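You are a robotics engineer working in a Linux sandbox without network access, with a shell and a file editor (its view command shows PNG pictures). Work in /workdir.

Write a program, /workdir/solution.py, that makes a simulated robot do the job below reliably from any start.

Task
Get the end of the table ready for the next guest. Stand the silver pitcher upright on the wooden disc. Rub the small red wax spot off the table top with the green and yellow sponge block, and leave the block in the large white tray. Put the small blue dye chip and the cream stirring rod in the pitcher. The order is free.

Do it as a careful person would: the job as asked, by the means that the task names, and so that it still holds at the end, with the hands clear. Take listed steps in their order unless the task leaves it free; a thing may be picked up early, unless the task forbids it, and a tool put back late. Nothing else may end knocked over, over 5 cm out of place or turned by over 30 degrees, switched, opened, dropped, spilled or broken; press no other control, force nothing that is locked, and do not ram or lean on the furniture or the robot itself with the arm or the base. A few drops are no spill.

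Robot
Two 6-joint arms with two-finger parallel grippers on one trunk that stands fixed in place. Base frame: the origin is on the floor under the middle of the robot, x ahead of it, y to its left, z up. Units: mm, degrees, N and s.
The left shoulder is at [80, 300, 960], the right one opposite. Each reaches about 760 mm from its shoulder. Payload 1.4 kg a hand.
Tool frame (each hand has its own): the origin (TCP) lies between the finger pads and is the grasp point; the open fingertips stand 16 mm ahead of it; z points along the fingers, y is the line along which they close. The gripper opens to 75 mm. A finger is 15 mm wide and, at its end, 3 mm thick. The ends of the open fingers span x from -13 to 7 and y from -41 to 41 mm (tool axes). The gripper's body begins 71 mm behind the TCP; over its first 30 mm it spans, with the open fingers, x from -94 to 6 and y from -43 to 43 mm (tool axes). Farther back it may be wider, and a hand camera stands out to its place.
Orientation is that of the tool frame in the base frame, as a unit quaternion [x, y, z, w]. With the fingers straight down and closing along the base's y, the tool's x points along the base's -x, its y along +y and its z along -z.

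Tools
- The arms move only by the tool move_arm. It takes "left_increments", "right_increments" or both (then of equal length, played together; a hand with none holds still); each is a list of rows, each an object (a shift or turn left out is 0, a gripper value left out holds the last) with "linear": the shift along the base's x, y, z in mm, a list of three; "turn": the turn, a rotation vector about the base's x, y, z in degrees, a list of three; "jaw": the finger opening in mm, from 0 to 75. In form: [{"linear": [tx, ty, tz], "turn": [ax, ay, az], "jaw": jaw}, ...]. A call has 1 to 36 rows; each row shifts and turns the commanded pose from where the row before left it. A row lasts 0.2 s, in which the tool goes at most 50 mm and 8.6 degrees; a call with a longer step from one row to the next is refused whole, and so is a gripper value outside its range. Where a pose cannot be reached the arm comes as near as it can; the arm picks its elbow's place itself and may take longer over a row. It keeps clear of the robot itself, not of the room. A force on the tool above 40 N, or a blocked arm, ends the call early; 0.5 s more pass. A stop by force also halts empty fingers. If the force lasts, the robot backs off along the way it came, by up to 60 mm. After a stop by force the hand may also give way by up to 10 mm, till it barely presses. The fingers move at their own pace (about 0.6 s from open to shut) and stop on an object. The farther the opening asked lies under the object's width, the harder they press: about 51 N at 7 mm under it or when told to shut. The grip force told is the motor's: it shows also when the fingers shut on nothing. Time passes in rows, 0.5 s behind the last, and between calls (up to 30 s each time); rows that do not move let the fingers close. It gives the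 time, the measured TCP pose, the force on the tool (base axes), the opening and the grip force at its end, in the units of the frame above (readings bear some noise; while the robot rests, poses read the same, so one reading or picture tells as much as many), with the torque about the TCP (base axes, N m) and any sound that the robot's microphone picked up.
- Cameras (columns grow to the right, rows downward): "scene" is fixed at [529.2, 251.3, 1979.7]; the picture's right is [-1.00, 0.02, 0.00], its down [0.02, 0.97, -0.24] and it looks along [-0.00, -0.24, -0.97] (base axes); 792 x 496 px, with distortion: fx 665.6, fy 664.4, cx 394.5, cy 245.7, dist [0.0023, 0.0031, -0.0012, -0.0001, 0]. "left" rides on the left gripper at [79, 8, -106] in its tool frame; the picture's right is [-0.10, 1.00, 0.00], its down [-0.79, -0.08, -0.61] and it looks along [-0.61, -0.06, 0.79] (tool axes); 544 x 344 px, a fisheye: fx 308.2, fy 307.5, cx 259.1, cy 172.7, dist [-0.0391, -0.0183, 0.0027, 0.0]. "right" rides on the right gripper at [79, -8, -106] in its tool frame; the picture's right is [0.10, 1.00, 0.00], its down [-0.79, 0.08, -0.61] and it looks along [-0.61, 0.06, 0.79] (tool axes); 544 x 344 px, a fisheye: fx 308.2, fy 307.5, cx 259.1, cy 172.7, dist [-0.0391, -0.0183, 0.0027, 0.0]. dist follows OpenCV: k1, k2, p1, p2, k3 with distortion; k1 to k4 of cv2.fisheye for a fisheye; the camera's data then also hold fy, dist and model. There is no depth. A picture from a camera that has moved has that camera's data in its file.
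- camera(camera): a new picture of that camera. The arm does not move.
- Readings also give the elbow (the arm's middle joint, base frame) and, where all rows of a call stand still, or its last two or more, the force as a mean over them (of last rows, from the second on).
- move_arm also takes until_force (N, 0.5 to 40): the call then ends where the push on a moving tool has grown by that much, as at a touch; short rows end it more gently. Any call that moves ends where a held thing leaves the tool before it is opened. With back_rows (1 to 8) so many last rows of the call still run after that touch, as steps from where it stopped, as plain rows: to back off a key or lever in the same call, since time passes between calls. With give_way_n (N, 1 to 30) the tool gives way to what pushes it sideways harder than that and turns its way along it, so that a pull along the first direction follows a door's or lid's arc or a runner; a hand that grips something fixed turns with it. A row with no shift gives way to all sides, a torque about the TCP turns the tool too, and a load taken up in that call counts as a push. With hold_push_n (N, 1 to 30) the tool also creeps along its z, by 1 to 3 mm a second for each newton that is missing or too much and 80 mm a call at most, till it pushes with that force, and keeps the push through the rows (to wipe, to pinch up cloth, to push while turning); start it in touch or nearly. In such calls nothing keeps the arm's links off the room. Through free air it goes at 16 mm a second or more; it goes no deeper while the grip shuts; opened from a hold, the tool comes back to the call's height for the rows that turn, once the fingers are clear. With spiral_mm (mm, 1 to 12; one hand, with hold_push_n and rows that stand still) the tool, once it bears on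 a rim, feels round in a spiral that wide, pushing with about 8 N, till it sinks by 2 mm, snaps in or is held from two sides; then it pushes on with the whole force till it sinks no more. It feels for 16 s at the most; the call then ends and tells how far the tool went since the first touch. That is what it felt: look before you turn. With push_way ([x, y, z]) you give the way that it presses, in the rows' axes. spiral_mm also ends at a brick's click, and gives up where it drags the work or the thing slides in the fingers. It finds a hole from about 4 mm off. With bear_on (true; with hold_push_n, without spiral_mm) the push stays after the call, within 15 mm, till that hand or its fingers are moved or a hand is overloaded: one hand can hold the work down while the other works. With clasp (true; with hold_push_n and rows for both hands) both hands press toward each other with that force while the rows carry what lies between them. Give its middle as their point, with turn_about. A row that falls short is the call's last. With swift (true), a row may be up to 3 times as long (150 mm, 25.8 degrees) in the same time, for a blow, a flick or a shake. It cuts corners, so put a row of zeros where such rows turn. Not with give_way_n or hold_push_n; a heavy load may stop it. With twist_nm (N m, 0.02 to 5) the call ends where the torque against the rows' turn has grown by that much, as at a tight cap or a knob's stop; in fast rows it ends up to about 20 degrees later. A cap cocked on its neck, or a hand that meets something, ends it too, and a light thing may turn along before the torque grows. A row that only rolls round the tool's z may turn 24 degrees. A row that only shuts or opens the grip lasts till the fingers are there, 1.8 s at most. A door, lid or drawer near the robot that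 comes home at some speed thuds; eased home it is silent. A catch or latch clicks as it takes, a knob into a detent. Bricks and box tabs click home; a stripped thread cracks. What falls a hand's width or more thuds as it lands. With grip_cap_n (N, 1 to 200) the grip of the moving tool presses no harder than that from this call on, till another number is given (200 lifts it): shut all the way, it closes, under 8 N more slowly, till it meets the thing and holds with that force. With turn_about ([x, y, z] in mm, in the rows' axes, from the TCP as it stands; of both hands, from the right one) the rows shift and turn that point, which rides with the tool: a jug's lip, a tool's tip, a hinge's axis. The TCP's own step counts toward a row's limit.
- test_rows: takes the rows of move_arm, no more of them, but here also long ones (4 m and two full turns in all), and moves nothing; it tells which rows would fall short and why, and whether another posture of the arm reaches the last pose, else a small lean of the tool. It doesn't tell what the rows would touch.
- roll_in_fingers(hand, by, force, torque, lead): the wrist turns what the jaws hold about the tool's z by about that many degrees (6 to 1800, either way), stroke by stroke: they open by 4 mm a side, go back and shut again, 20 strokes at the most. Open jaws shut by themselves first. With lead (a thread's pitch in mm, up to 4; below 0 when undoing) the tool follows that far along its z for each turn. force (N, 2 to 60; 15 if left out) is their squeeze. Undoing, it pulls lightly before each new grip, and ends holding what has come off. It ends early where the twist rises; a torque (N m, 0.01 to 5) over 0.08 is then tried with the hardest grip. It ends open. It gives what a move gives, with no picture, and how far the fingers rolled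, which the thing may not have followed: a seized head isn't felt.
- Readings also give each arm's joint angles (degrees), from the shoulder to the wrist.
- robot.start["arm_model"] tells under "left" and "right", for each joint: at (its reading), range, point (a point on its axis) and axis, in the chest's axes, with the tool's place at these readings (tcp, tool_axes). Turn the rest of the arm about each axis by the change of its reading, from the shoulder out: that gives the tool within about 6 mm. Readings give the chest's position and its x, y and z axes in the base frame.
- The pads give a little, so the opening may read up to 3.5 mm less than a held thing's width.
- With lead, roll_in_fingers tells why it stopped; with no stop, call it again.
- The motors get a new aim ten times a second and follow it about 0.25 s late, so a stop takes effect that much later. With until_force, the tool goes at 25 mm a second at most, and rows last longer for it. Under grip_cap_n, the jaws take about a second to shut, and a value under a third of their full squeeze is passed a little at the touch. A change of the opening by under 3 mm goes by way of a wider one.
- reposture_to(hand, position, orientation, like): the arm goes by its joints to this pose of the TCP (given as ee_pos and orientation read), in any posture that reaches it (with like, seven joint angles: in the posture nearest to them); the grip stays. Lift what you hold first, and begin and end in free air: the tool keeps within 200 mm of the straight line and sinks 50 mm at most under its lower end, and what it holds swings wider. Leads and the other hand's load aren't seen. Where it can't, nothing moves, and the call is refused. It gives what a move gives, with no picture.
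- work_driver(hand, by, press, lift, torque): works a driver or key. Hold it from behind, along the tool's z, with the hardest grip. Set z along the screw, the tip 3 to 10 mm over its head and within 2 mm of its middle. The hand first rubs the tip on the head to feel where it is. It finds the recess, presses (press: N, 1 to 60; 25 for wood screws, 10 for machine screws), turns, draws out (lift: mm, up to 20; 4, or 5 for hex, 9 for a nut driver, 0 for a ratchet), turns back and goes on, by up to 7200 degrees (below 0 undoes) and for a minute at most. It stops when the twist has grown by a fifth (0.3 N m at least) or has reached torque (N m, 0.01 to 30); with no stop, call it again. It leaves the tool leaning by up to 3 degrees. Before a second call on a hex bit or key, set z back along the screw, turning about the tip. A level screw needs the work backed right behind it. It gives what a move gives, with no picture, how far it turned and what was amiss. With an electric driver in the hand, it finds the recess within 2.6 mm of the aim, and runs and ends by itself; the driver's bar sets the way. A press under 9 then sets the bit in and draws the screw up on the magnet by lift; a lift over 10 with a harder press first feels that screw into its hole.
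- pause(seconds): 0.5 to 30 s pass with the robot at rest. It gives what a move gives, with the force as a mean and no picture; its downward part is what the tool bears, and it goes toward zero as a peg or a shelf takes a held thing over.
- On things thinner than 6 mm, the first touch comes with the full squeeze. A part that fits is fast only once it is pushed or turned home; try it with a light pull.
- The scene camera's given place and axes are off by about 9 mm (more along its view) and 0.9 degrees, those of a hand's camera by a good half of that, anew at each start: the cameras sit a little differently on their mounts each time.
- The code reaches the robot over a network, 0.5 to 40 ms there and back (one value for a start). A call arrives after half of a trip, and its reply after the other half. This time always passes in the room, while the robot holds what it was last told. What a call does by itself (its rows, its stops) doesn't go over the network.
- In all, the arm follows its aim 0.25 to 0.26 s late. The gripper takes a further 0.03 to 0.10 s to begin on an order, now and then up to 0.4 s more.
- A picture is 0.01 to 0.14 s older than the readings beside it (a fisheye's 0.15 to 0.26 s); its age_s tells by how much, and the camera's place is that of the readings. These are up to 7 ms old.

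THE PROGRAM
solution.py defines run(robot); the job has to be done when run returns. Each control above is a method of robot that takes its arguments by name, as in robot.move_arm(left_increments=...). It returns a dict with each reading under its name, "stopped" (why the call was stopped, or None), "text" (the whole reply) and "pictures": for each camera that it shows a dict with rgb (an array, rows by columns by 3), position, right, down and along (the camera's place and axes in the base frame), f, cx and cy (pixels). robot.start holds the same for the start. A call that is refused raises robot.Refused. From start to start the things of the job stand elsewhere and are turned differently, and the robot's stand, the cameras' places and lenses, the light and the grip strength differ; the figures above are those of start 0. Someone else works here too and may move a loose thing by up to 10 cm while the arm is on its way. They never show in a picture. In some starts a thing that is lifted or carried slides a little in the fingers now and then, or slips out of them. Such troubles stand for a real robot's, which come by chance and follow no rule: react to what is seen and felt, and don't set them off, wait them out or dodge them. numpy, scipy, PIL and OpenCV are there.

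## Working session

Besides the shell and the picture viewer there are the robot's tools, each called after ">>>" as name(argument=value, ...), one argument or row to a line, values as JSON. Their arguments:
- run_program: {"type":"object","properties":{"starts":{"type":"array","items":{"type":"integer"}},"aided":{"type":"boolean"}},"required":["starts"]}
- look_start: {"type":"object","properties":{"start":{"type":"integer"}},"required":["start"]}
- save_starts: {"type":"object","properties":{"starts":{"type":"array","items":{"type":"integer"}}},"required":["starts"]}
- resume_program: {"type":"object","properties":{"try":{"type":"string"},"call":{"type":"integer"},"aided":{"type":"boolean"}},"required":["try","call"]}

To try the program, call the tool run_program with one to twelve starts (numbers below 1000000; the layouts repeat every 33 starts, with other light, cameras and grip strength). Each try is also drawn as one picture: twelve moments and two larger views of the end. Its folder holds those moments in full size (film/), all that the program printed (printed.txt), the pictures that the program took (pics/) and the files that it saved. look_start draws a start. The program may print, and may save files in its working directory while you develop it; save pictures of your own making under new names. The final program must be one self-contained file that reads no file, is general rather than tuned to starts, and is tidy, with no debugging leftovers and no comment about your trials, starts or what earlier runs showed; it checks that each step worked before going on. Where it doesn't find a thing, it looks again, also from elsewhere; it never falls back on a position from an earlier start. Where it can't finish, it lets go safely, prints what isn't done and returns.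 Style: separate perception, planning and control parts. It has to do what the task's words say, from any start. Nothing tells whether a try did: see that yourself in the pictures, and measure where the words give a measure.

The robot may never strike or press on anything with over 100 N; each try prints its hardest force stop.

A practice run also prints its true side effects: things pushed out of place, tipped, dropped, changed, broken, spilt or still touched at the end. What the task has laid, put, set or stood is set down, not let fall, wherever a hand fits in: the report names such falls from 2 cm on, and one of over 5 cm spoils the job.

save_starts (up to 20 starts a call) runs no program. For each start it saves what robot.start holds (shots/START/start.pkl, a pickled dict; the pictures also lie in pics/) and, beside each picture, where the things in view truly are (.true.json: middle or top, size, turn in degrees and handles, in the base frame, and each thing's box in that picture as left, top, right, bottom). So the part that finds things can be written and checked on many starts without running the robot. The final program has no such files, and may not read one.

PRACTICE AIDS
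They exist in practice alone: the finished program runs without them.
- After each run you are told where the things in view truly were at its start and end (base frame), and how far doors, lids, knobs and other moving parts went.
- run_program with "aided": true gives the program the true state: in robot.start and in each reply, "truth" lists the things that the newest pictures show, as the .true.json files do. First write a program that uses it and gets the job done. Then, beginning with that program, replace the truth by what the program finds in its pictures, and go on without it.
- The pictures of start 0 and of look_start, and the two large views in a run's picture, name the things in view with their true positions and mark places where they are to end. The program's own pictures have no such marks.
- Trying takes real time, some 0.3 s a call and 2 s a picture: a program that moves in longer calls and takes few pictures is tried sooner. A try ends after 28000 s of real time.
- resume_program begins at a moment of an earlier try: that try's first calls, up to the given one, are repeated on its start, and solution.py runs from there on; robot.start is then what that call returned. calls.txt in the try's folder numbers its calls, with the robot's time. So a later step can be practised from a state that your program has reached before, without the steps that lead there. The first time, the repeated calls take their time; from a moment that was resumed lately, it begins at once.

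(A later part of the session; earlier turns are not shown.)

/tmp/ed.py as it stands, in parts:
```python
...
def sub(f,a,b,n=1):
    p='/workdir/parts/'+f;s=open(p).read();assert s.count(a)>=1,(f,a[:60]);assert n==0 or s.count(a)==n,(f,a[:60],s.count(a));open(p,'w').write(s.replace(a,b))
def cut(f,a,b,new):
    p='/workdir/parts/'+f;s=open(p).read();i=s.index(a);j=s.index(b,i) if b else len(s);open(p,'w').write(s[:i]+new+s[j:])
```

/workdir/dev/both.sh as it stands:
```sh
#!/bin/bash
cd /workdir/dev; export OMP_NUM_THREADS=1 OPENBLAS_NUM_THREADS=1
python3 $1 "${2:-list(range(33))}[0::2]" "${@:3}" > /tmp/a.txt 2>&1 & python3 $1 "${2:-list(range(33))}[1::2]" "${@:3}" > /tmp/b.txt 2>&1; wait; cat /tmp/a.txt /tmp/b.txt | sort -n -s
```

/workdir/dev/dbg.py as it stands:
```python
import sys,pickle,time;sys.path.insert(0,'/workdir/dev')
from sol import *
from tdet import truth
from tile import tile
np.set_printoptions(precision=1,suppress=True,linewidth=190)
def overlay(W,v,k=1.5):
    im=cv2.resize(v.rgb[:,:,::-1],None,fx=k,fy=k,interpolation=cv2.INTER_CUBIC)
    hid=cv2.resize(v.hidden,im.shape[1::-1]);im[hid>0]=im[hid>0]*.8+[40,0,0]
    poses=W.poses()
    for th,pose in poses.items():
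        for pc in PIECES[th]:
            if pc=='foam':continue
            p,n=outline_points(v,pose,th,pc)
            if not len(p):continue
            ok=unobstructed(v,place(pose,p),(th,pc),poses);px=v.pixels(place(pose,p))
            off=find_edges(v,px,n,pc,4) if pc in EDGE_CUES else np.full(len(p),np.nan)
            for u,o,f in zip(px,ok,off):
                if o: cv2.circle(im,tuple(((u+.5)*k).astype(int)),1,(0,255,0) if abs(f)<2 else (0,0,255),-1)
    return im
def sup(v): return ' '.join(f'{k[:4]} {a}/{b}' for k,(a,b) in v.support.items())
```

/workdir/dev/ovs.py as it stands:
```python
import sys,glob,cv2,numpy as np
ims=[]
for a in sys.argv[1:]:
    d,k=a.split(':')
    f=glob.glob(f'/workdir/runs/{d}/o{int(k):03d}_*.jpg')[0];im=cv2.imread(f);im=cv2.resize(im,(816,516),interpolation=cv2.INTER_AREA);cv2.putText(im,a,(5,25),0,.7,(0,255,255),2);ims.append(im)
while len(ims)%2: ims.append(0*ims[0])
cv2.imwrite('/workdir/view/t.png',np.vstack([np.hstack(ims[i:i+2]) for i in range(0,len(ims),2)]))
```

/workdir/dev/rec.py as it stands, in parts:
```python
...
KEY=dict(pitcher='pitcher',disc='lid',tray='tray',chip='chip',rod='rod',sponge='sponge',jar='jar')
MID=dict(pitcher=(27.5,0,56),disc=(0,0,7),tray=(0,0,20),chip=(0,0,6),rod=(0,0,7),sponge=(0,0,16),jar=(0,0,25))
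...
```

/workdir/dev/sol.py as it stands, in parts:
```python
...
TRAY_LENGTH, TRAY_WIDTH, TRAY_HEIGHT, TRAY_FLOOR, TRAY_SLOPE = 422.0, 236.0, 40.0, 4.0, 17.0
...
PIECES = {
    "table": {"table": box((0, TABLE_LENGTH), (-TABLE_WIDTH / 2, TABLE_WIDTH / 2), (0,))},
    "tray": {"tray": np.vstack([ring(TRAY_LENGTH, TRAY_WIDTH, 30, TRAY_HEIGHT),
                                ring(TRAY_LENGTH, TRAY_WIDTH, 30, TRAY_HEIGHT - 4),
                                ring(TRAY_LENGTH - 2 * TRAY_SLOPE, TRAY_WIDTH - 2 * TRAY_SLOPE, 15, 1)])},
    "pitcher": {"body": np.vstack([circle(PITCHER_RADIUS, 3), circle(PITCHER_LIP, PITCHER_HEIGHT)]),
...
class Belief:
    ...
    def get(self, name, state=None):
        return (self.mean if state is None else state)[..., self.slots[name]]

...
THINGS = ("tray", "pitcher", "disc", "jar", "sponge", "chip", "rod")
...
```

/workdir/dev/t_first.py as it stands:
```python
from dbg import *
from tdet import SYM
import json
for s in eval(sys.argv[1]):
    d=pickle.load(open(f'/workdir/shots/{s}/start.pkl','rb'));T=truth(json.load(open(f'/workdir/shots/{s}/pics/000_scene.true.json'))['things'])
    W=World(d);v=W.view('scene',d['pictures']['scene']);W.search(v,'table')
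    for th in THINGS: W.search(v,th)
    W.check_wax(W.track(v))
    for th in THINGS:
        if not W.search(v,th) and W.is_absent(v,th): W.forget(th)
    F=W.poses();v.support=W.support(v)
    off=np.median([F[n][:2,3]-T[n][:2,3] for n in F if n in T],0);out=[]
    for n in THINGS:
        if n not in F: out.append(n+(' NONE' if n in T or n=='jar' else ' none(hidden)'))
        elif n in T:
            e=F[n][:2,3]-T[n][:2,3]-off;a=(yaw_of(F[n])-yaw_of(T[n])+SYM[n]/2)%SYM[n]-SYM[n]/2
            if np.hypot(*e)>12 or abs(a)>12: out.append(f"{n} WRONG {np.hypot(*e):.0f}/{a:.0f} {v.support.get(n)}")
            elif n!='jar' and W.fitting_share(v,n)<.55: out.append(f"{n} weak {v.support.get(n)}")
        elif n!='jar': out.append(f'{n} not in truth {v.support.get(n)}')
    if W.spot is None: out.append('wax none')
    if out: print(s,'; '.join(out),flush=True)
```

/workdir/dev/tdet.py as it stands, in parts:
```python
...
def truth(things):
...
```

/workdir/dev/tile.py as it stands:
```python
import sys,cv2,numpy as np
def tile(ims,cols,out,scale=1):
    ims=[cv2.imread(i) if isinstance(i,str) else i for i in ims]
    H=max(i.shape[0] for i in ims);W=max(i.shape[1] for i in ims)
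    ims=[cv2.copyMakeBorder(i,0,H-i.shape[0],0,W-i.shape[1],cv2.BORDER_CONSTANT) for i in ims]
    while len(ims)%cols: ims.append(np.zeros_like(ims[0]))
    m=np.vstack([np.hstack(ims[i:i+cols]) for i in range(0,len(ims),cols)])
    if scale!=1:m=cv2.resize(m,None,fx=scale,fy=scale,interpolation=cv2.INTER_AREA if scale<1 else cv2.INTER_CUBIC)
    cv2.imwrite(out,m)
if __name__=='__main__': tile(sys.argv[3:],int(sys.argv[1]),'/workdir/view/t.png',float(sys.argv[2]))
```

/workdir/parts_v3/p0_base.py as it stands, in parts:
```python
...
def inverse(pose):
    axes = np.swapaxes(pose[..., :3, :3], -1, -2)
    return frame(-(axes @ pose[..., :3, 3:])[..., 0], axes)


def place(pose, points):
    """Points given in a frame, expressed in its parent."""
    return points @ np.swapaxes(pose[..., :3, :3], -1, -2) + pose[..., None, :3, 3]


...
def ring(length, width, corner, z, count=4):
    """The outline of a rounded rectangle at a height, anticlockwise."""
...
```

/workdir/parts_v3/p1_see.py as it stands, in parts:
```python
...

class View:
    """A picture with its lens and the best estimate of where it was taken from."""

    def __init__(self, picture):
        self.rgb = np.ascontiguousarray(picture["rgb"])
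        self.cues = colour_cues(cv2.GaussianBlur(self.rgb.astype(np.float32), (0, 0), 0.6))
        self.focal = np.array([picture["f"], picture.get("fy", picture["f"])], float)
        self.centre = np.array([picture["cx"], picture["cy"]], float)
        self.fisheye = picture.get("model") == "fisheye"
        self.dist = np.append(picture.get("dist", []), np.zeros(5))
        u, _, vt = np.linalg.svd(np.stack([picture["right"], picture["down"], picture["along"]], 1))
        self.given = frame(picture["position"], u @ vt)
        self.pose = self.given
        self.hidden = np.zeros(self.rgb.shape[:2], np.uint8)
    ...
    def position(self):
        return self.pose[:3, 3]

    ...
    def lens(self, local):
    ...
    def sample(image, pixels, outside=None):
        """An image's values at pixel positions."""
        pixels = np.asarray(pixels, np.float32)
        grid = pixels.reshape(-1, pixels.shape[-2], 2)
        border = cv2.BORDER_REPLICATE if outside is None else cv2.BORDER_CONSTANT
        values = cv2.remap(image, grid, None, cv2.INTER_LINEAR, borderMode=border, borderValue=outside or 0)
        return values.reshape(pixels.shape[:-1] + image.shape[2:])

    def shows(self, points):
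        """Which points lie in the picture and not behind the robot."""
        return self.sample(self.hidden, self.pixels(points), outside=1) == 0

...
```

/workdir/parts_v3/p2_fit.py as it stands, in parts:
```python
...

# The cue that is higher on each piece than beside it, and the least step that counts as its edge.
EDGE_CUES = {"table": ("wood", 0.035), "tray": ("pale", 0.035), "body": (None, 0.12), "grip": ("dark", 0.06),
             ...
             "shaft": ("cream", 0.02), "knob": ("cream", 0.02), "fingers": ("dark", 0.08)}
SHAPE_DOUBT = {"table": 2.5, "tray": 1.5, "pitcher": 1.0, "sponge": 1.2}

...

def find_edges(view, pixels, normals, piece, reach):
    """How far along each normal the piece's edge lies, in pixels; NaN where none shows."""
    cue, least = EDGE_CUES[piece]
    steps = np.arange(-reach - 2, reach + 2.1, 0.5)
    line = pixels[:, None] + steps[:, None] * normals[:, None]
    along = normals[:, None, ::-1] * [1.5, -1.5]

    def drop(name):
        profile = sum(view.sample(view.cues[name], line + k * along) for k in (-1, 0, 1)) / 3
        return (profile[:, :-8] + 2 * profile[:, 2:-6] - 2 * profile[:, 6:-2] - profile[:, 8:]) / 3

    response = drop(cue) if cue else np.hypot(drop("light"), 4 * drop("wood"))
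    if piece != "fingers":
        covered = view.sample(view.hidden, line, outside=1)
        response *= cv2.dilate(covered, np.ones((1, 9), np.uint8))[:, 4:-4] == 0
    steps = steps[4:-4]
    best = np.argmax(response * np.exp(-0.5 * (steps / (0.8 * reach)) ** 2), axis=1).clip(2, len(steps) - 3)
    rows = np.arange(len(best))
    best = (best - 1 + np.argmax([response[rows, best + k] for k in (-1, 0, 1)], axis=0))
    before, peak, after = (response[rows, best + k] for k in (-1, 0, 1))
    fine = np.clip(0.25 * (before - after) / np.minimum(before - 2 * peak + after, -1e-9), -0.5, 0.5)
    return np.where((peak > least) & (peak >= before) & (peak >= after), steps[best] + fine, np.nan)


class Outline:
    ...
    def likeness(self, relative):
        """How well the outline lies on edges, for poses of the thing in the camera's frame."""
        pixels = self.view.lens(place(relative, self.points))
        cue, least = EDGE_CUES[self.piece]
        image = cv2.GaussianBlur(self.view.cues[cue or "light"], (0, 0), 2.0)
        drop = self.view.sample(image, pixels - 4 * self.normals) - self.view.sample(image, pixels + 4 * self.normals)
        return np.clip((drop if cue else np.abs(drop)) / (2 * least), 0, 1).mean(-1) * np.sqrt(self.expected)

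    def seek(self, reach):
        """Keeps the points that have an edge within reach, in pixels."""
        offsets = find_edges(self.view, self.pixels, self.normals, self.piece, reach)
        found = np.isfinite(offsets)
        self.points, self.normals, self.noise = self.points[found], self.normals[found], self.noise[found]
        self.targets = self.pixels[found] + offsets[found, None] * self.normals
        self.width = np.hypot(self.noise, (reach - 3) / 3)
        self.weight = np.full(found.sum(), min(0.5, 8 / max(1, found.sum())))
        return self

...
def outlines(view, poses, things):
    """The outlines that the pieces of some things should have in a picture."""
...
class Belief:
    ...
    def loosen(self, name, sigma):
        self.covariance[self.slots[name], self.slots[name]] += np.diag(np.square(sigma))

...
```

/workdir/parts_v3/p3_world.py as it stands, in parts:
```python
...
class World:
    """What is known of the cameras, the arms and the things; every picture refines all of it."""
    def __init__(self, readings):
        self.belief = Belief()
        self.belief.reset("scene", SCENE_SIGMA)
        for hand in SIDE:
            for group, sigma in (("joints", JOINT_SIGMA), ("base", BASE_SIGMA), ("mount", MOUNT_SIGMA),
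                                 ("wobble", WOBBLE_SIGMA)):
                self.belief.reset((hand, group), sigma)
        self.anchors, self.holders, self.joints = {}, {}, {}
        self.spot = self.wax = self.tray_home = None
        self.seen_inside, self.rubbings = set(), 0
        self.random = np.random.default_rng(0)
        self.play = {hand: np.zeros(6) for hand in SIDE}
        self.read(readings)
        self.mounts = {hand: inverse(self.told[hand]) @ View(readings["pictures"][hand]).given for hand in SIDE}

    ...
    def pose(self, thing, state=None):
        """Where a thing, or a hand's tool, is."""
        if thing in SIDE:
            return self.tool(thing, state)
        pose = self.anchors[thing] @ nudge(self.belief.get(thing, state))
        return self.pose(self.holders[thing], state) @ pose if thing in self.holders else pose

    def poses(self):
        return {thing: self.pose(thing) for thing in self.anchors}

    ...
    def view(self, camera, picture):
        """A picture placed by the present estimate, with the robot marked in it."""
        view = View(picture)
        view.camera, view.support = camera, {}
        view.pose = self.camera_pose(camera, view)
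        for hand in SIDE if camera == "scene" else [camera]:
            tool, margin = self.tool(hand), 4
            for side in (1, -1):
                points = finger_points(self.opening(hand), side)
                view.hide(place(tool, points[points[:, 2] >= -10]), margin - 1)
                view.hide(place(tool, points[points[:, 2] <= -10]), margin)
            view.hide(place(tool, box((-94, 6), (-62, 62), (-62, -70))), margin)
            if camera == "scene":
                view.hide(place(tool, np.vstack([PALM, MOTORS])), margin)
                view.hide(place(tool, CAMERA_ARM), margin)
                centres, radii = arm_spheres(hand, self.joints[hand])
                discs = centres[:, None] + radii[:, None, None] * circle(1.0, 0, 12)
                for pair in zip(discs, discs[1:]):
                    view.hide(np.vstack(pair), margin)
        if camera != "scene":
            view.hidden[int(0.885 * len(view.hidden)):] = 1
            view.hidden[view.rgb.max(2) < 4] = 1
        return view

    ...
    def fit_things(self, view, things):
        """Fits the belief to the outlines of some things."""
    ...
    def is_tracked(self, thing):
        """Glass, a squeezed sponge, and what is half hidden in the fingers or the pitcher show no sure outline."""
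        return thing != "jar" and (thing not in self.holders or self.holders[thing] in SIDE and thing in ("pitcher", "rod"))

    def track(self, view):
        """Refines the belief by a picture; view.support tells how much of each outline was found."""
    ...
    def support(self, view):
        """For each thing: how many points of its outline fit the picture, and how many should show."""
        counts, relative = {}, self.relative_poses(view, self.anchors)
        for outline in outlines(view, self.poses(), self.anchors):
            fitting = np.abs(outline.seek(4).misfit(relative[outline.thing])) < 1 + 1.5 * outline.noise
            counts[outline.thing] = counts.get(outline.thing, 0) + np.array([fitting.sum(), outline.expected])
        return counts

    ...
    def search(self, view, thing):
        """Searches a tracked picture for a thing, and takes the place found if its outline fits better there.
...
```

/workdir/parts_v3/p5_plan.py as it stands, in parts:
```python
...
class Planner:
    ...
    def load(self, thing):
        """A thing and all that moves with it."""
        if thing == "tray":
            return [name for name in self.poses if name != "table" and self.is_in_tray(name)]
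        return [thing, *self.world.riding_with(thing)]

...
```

```bash
cd /workdir/dev; python3 - <<'E'
from ed import *
sub('p1_see.py','''class View:
    """A picture with its lens and the best estimate of where it was taken from."""

    def __init__(self, picture):
        self.rgb = np.ascontiguousarray(picture["rgb"])
''','''def white_balance(picture):
    """The gains that take a camera's colour cast out of the nearly grey parts of its picture."""
    rgb = picture["rgb"].reshape(-1, 3).astype(float)
    top = rgb.max(1)
    grey = rgb[(top > 60) & (top < 235) & (np.ptp(rgb, axis=1) < 0.2 * top)]
    return np.median(grey.mean(1, keepdims=True) / grey, 0) if len(grey) > 0.1 * len(rgb) else np.ones(3)


class View:
    """A picture with its lens and the best estimate of where it was taken from."""

    def __init__(self, picture, gains=1.0):
        self.rgb = np.minimum(picture["rgb"] * gains + 0.5, 255).astype(np.uint8)
''')
sub('p3_world.py','''        self.mounts = {''','''        self.gains = {camera: white_balance(picture) for camera, picture in readings["pictures"].items()}
        self.mounts = {''')
sub('p3_world.py','view = View(picture)\n','view = View(picture, self.gains[camera])\n')
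cut('p2_fit.py','# The cue that is higher','SHAPE_DOUBT','''# The cues of which one is higher on each piece than beside it, with the least step that counts as its edge.
# The pitcher's body mirrors what is around it, so any step in its cues counts.
EDGE_CUES = {"table": {"wood": 0.035}, "tray": {"pale": 0.035}, "body": {"light": 0.12, "wood": 0.03},
             "grip": {"dark": 0.06}, "bar": {"dark": 0.06}, "disc": {"light": 0.04, "wood": 0.025},
             "scourer": {"green": 0.05}, "chip": {"blue": 0.08}, "shaft": {"cream": 0.02, "wood": 0.04},
             "knob": {"cream": 0.02, "wood": 0.04}, "fingers": {"dark": 0.08}}
''')
sub('p2_fit.py','''def find_edges(view, pixels, normals, piece, reach):
    """How far along each normal the piece's edge lies, in pixels; NaN where none shows."""
    cue, least = EDGE_CUES[piece]
''','''def edge_strength(piece, drop):
    """How many times the least step the cues fall off outward; drop tells that for one cue."""
    steps = np.array([drop(cue) / least for cue, least in EDGE_CUES[piece].items()])
    return np.linalg.norm(steps, axis=0) if piece == "body" else steps.max(0)


def find_edges(view, pixels, normals, piece, reach):
    """How far along each normal the piece's edge lies, in pixels; NaN where none shows."""
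''')
sub('p2_fit.py','''    response = drop(cue) if cue else np.hypot(drop("light"), 4 * drop("wood"))
''','''    response = edge_strength(piece, drop)
''')
sub('p2_fit.py','(peak > least)','(peak > 1)')
cut('p2_fit.py','''        pixels = self.view.lens(place(relative, self.points))
        cue, least''','    def seek(','''        def drop(cue):
            image = cv2.GaussianBlur(self.view.cues[cue], (0, 0), 2.0)
            return self.view.sample(image, pixels - 4 * self.normals) - self.view.sample(image, pixels + 4 * self.normals)

        pixels = self.view.lens(place(relative, self.points))
        return np.clip(edge_strength(self.piece, drop) / 2, 0, 1).mean(-1) * np.sqrt(self.expected)

''')
E
python3 build.py; cat > t1.py <<'E'
from dbg import *
import json
ims=[]
for s in eval(sys.argv[1]):
    d=pickle.load(open(f'/workdir/shots/{s}/start.pkl','rb'));T=truth(json.load(open(f'/workdir/shots/{s}/pics/000_scene.true.json'))['things'])
    W=World(d);v=W.view('scene',d['pictures']['scene']);W.search(v,'table')
    print(s,[(th,W.search(v,th)) for th in THINGS]);W.track(v);print(sup(v));ims.append(overlay(W,v,1))
tile(ims,2,'/workdir/view/t.png')
E
python3 t1.py "[223,252,246,261]"; bash both.sh t_first.py "[203,227,261,270,276,8190]"
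```

```text
223 [('tray', True), ('pitcher', True), ('disc', True), ('jar', True), ('sponge', True), ('chip', False), ('rod', True)]
tabl 131/136 tray 40/91 pitc 51/54 disc 37/37 spon 19/27 rod 0/51
252 [('tray', True), ('pitcher', True), ('disc', False), ('jar', True), ('sponge', True), ('chip', True), ('rod', True)]
tabl 83/114 tray 41/86 pitc 42/62 spon 35/35 chip 23/23 rod 48/59
246 [('tray', True), ('pitcher', True), ('disc', True), ('jar', True), ('sponge', True), ('chip', True), ('rod', True)]
tabl 70/74 tray 43/45 pitc 21/50 disc 29/37 spon 38/38 chip 13/14 rod 35/40
261 [('tray', True), ('pitcher', True), ('disc', True), ('jar', True), ('sponge', True), ('chip', True), ('rod', True)]
tabl 138/139 tray 57/88 pitc 39/57 disc 36/36 spon 34/34 chip 22/22 rod 20/37
261 rod WRONG 363/165 [20 37]
276 rod WRONG 475/-84 [11 24]
8190 tray weak [35 76]
```

View /workdir/view/t.png

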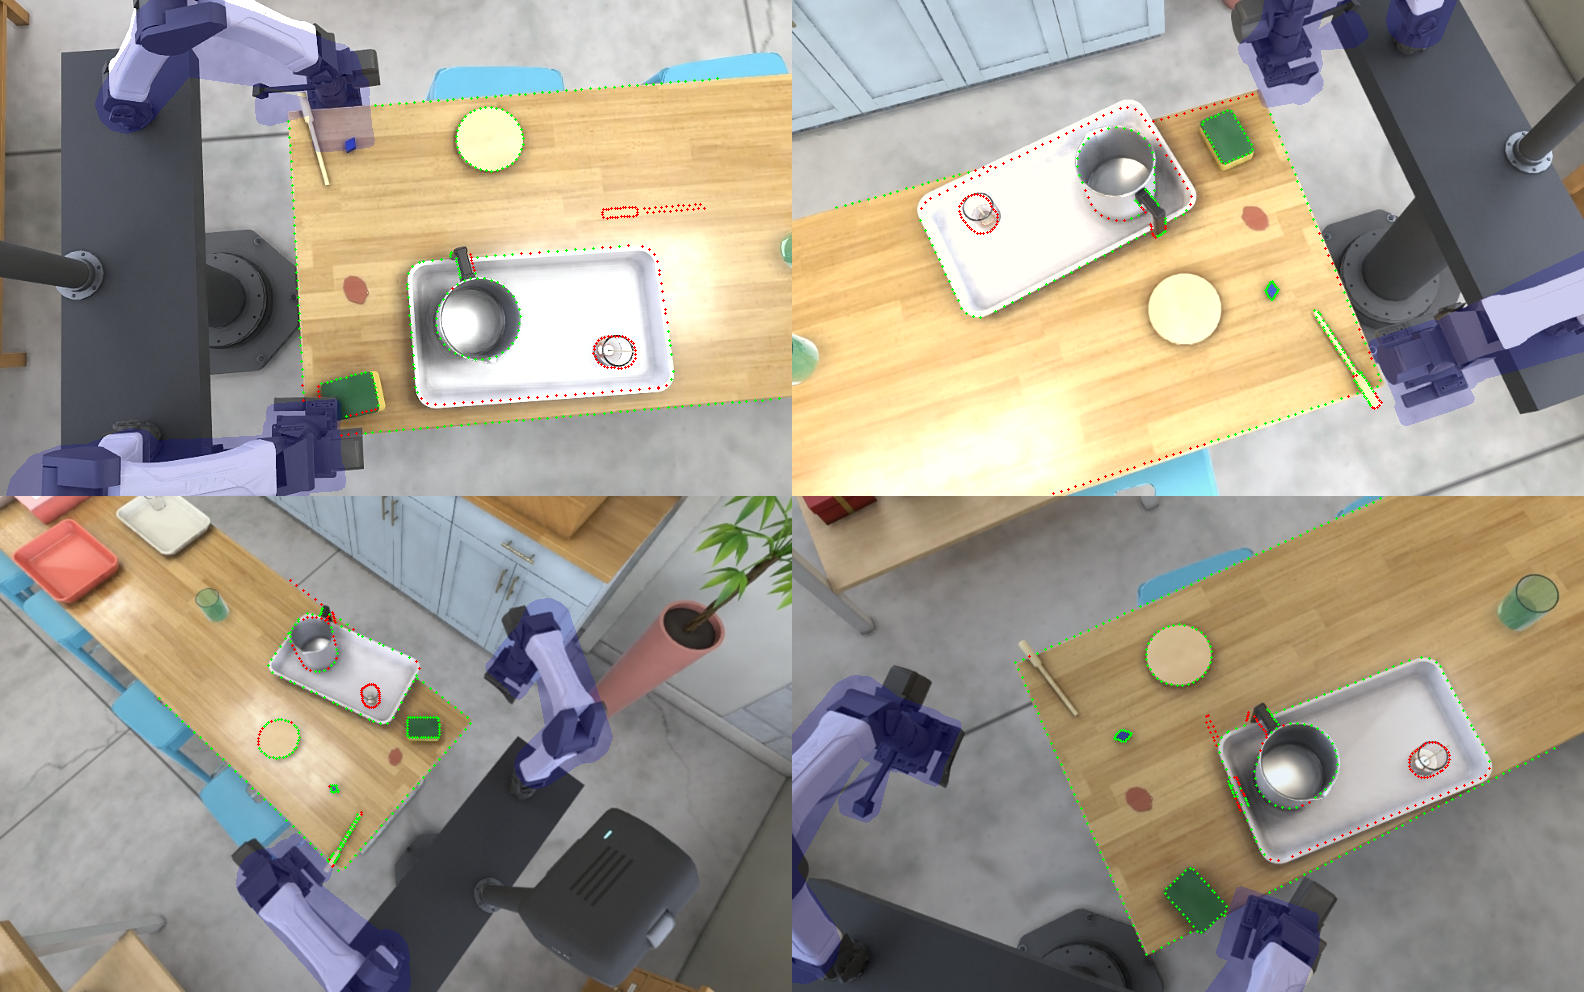

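```bash
cd /workdir/dev; python3 - <<'E'
import json,glob,collections
S=collections.defaultdict(collections.Counter)
for f in glob.glob('/workdir/shots/*/pics/000_scene.true.json'):
    for t in json.load(open(f))['things']: S[t['name']][str(t.get('size'))]+=1
for k,v in S.items(): print(k,v.most_common(6))
print([t for t in json.load(open('/workdir/shots/223/pics/000_scene.true.json'))['things'] if 'tray' in t['name']][0])
E
cat > t1.py <<'E'
from dbg import *
import json
ims=[]
for s in eval(sys.argv[1]):
    d=pickle.load(open(f'/workdir/shots/{s}/start.pkl','rb'));T=truth(json.load(open(f'/workdir/shots/{s}/pics/000_scene.true.json'))['things'])
    W=World(d);v=W.view('scene',d['pictures']['scene']);W.search(v,'table');W.search(v,'tray');f=W.pose('tray');W.track(v)
    P=W.pose('tray');x,y=np.meshgrid(np.arange(-250,250,.7),np.arange(-150,150,.7));px=v.pixels(place(P,np.stack([x,y,0*x+40],-1).reshape(-1,3)).reshape(x.shape+(3,))).astype(np.float32)
    im=cv2.remap(v.rgb[:,:,::-1].copy(),px,None,cv2.INTER_CUBIC);cv2.polylines(im,[((ring(TRAY_LENGTH,TRAY_WIDTH,30,0)[:,:2]+[250,150])/.7).astype(np.int32)],True,(0,0,255),1);ims.append(im)
    print(s,sup(v),W.belief.get('scene'))
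tile(ims,2,'/workdir/view/t.png')
E
python3 t1.py "[223,252,261,200,201,205]"
```

```text
pouring pitcher [('[182.0, 124.0, 112.0]', 140)]
large wooden lid [('[120.0, 120.0, 14.0]', 140)]
sponge [('None', 140)]
work tray [('[235.0, 420.0, 40.0]', 140)]
dye chip [('[32.0, 22.0, 13.0]', 140)]
stirring rod [('[16.0, 16.0, 180.0]', 140)]
votive jar [('[52.0, 52.0, 50.0]', 42)]
extra long wick [('[19.0, 19.0, 115.0]', 42)]
{'name': 'work tray', 'centre': [754.0, -158.0, 920.0], 'size': [235.0, 420.0, 40.0], 'yaw': 89.0, 'tilt': 0, 'foot_top_z': [900.0, 940.0], 'box': [407, 246, 674, 408]}
223 tabl 130/135 tray 43/95 [ 0.   1.   5.9  0.  -0.   0. ]
252 tabl 88/117 tray 45/91 [-0.   3.5  9.4 -0.4  0.2 -0.1]
261 tabl 133/143 tray 60/91 [ 0.1  0.7  2.5  0.3 -0.6  0.3]
200 tabl 105/110 tray 44/87 [-0.1  0.9  8.  -0.1  0.2 -0. ]
201 tabl 117/120 tray 49/72 [ 0.   1.9  7.9 -0.9 -0.1  0.1]
205 tabl 58/81 tray 47/59 [ 0.   2.5 12.8  0.2 -0.1  0. ]
```

View /workdir/view/t.png

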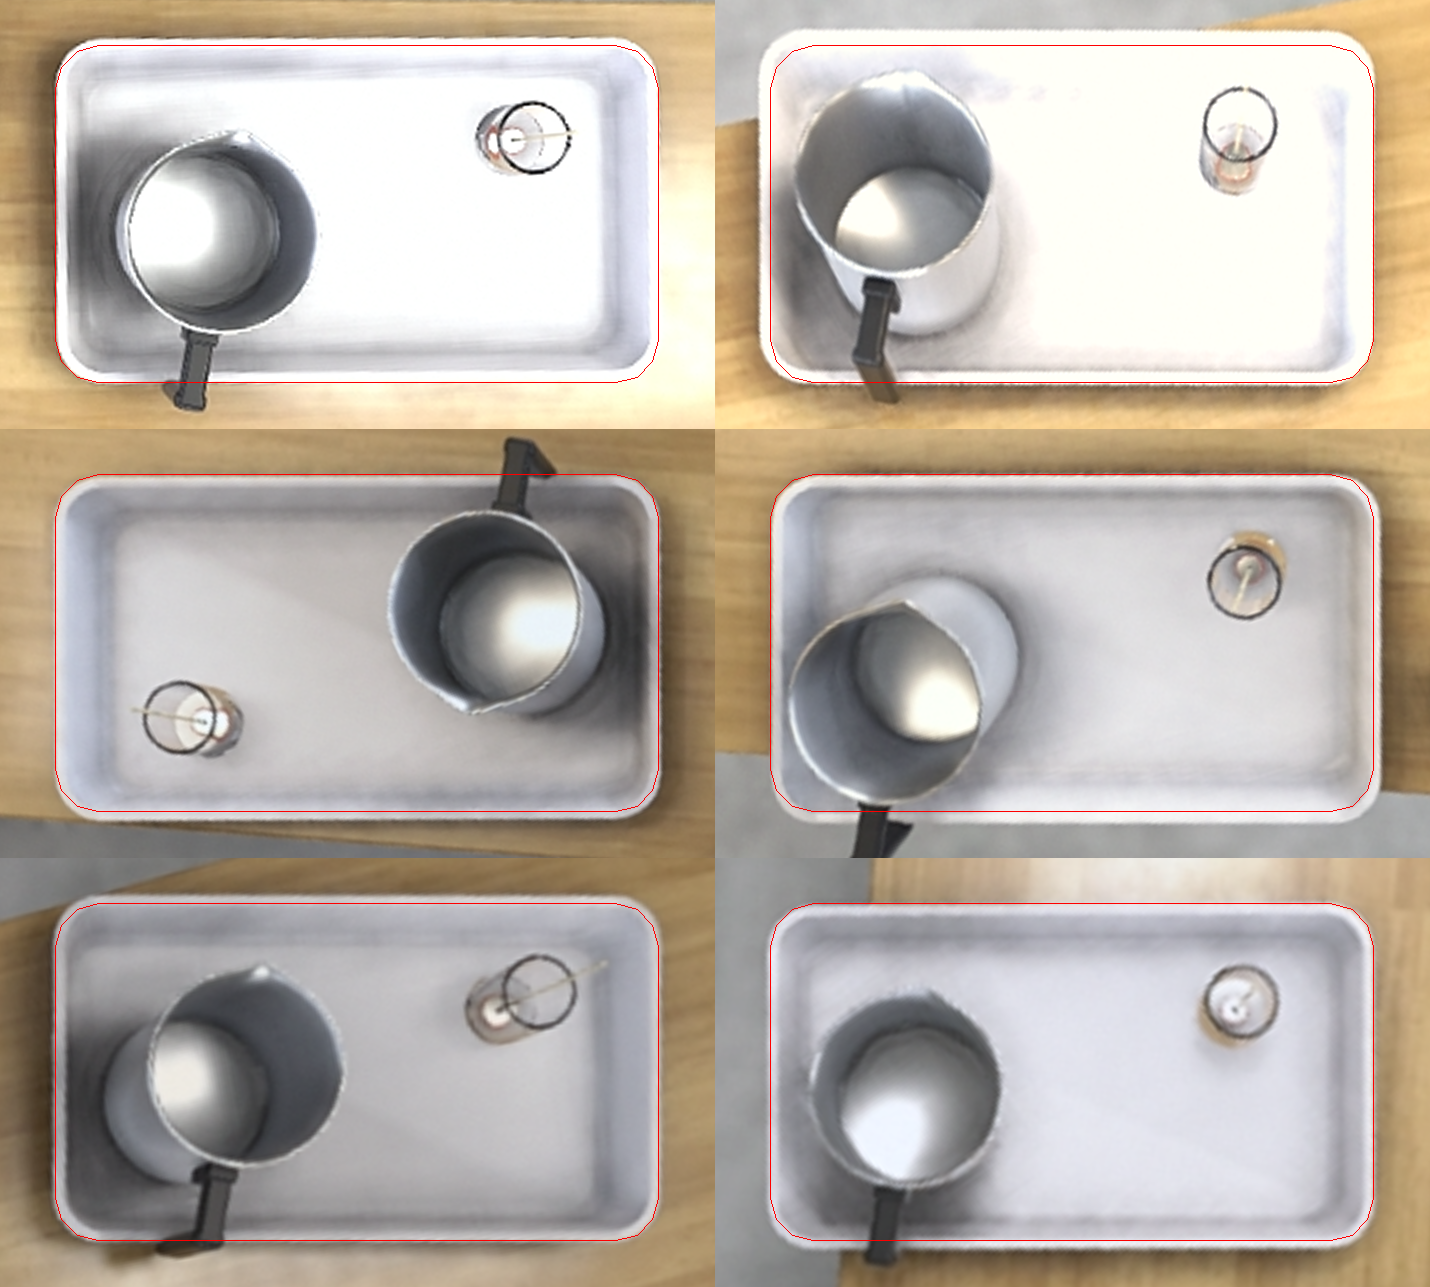

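```bash
cd /workdir/dev; cat > t2.py <<'E'
from dbg import *
import json
def sides(v,W,th,halves):
    o=outlines(v,W.poses(),[th])[0];o.seek(9);P=W.pose(th)
    off=((o.targets-v.pixels(place(P,o.points)))*o.normals).sum(1)
    nloc=np.zeros_like(o.points);out=[]
    for ax,val,sg in halves:
        m=np.abs(o.points[:,ax]-val)<1
        if m.sum()<4: out.append(np.nan);continue
        d=np.zeros(3);d[ax]=sg
        k=((v.pixels(place(P,o.points[m]+d))-v.pixels(place(P,o.points[m])))*o.normals[m]).sum(1)
        out.append(np.median(off[m]/k))
    return out
for s in eval(sys.argv[1]):
    d=pickle.load(open(f'/workdir/shots/{s}/start.pkl','rb'))
    W=World(d);v=W.view('scene',d['pictures']['scene']);W.search(v,'table')
    for th in('tray','pitcher'):W.search(v,th)
    W.track(v)
    a=sides(v,W,'tray',[(0,211,1),(0,-211,-1),(1,118,1),(1,-118,-1)]);b=sides(v,W,'table',[(1,288,1),(1,-288,-1)])
    c=place(inverse(W.pose('tray')),v.position[None])[0];sc=(b[0]+b[1])/576
    print(s,s%33,'len %.1f wid %.1f tab %.1f'%(a[0]+a[1],a[2]+a[3],b[0]+b[1]),'| corrected len %.1f wid %.1f'%(a[0]+a[1]-422*sc,a[2]+a[3]-236*sc),'cam',c.round(),'z %.0f'%W.belief.get('scene')[2],'bright %.0f'%v.rgb.mean(),flush=True)
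E
bash both.sh t2.py "list(range(200,240))"
```

```text
200 2 len 6.4 wid 7.8 tab 1.6 | corrected len 5.2 wid 7.2 cam [ 212. -310. 1112.] z 7 bright 143
201 3 len 6.9 wid 8.1 tab 1.9 | corrected len 5.5 wid 7.3 cam [-490.  220. 1064.] z 6 bright 120
202 4 len 7.8 wid 8.7 tab 2.9 | corrected len 5.7 wid 7.5 cam [-194.  256. 1100.] z 2 bright 139
203 5 len 1.7 wid 6.3 tab 0.9 | corrected len 1.0 wid 5.9 cam [ 409.  287. 1039.] z 9 bright 127
204 6 len 2.4 wid 6.8 tab -0.5 | corrected len 2.7 wid 7.0 cam [ 221.   -5. 1135.] z 4 bright 129
205 7 len 3.8 wid 6.5 tab -0.1 | corrected len 3.9 wid 6.6 cam [ -27.   97. 1097.] z 12 bright 136
206 8 len 10.4 wid 9.8 tab 9.2 | corrected len 3.6 wid 6.0 cam [ 392.  443. 1168.] z 2 bright 135
207 9 len 2.7 wid 3.2 tab -0.7 | corrected len 3.3 wid 3.5 cam [ 281. -285. 1167.] z -3 bright 127
208 10 len 2.2 wid 5.3 tab -0.2 | corrected len 2.3 wid 5.4 cam [ -73. -160. 1038.] z 13 bright 132
209 11 len 8.3 wid 8.9 tab 2.6 | corrected len 6.4 wid 7.8 cam [-223.  313. 1123.] z 11 bright 137
210 12 len 1.8 wid 7.4 tab 1.7 | corrected len 0.6 wid 6.7 cam [-455.   66. 1101.] z 16 bright 134
211 13 len 2.2 wid 5.6 tab -0.7 | corrected len 2.8 wid 6.0 cam [ 366.  363. 1105.] z -2 bright 131
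212 14 len 10.5 wid 9.8 tab 6.4 | corrected len 5.8 wid 7.1 cam [ 167. -198. 1140.] z 10 bright 131
213 15 len 5.6 wid 7.1 tab 1.8 | corrected len 4.3 wid 6.4 cam [-218.  357. 1149.] z -2 bright 141
214 16 len 1.4 wid 4.6 tab -0.1 | corrected len 1.5 wid 4.6 cam [ 273.  117. 1109.] z 6 bright 94
215 17 len 4.6 wid 7.7 tab -1.1 | corrected len 5.4 wid 8.1 cam [-108.  220. 1099.] z 5 bright 157
216 18 len -1.3 wid 3.0 tab -9.0 | corrected len 5.3 wid 6.6 cam [  62. -230. 1133.] z 1 bright 151
217 19 len 2.7 wid 5.8 tab 1.0 | corrected len 1.9 wid 5.4 cam [-394.  158. 1099.] z 10 bright 141
218 20 len 4.8 wid 7.9 tab 0.6 | corrected len 4.4 wid 7.6 cam [ -56.   -4. 1070.] z 14 bright 136
219 21 len 1.6 wid 4.4 tab -2.5 | corrected len 3.5 wid 5.5 cam [-276.  268. 1147.] z -4 bright 146
220 22 len 2.9 wid 4.5 tab -1.9 | corrected len 4.2 wid 5.2 cam [-366.  475. 1061.] z 1 bright 129
221 23 len 7.5 wid 7.5 tab 3.3 | corrected len 5.1 wid 6.2 cam [ 268. -267. 1142.] z 22 bright 138
222 24 len 3.7 wid 6.7 tab 0.3 | corrected len 3.5 wid 6.5 cam [ 342.  157. 1097.] z -2 bright 129
223 25 len 0.6 wid 5.9 tab 0.4 | corrected len 0.3 wid 5.7 cam [-239.  -26. 1034.] z 5 bright 163
224 26 len 5.9 wid 7.0 tab 1.5 | corrected len 4.8 wid 6.4 cam [-312.  356. 1154.] z 10 bright 133
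225 27 len 3.4 wid nan tab -0.6 | corrected len 3.8 wid nan cam [-206.  262. 1103.] z 0 bright 171
226 28 len 3.0 wid 5.9 tab -0.2 | corrected len 3.1 wid 6.0 cam [ 374. -186. 1145.] z 4 bright 145
227 29 len 1.5 wid 6.0 tab -0.0 | corrected len 1.5 wid 6.0 cam [ 465.   99. 1095.] z -2 bright 132
228 30 len 1.0 wid 6.8 tab 1.6 | corrected len -0.1 wid 6.2 cam [ 730.   34. 1383.] z 3 bright 138
229 31 len 6.6 wid 9.1 tab 1.7 | corrected len 5.4 wid 8.4 cam [  47.   49. 1174.] z 8 bright 152
230 32 len 1.7 wid 6.6 tab -0.4 | corrected len 1.9 wid 6.7 cam [-469.  319. 1088.] z -3 bright 147
231 0 len 4.9 wid 7.1 tab -0.7 | corrected len 5.4 wid 7.3 cam [ -80.  112. 1042.] z -3 bright 132
232 1 len 2.2 wid 5.7 tab -0.1 | corrected len 2.3 wid 5.7 cam [-217.  -51. 1113.] z 13 bright 128
233 2 len 6.4 wid 8.0 tab 1.6 | corrected len 5.2 wid 7.4 cam [ 150. -324. 1101.] z 9 bright 135
234 3 len 8.0 wid 8.1 tab 2.6 | corrected len 6.1 wid 7.0 cam [-125.  326. 1094.] z 14 bright 156
235 4 len 1.9 wid 4.7 tab -0.5 | corrected len 2.2 wid 4.9 cam [-116.  576. 1060.] z 6 bright 146
236 5 len 7.5 wid 8.6 tab 1.2 | corrected len 6.6 wid 8.1 cam [  75.  103. 1090.] z 15 bright 156
237 6 len 7.5 wid 8.6 tab 2.3 | corrected len 5.8 wid 7.6 cam [ 631. -210. 1050.] z 10 bright 135
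238 7 len 3.2 wid 7.2 tab -0.3 | corrected len 3.4 wid 7.3 cam [ 336.  149. 1088.] z 0 bright 140
239 8 len nan wid 6.2 tab 0.3 | corrected len nan wid 6.1 cam [  83.  335. 1212.] z 1 bright 133
```

```bash
cd /workdir/dev; cat > t_sup.py <<'E'
from dbg import *
import glob,collections,sol
from rec import KEY,MID
def load(f):
    W,c,p,T=pickle.load(open(f,'rb'))
    if not hasattr(W,'gains'): W.gains=collections.defaultdict(lambda:1.0)
    return W,c,p,T
if __name__=='__main__':
  fs=sorted(glob.glob('/workdir/runs/01[23]*/w*.pkl'))[::9]
  for dl,dw,lip in eval(sys.argv[1]):
    PIECES['tray']['tray']=np.vstack([ring(TRAY_LENGTH+dl,TRAY_WIDTH+dw,30,40),ring(TRAY_LENGTH+dl,TRAY_WIDTH+dw,30,40-lip),ring(TRAY_LENGTH-34,TRAY_WIDTH-34,15,1)])
    tot=collections.defaultdict(lambda:np.zeros(2))
    for f in fs:
        W,c,p,T=load(f)
        if 'tray' not in W.anchors or 'tray' in W.holders: continue
        v=W.view(c,p);W.belief.loosen('tray',(3,3,0,0,0,.3));W.fit_things(v,[t for t in W.anchors if W.is_tracked(t)])
        tot[c=='scene']+=v.support.get('tray',(0,0))
    print(dl,dw,lip,{k:round(a/b,3) for k,(a,b) in tot.items()},flush=True)
E
time bash both.sh t_sup.py "[(0,0,4),(4,6,4),(2,3,4),(4,6,8),(6,8,4),(4,6,2)]"
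```

```text
0 0 4 {False: np.float64(0.754), True: np.float64(0.862)}
2 3 4 {False: np.float64(0.753), True: np.float64(0.955)}
4 6 4 {False: np.float64(0.752), True: np.float64(0.955)}
4 6 8 {False: np.float64(0.726), True: np.float64(0.953)}
4 6 2 {False: np.float64(0.755), True: np.float64(0.956)}
6 8 4 {False: np.float64(0.741), True: np.float64(0.903)}
real	3m6.068s
user	5m57.864s
sys	0m4.327s
```

```bash
cd /workdir/dev; python3 ovs.py 013_start6166:69 013_start1030:23 013_start2060:75 013_start12297:48 013_start12297:49 013_start11272:80
```

```text
(no output)
```

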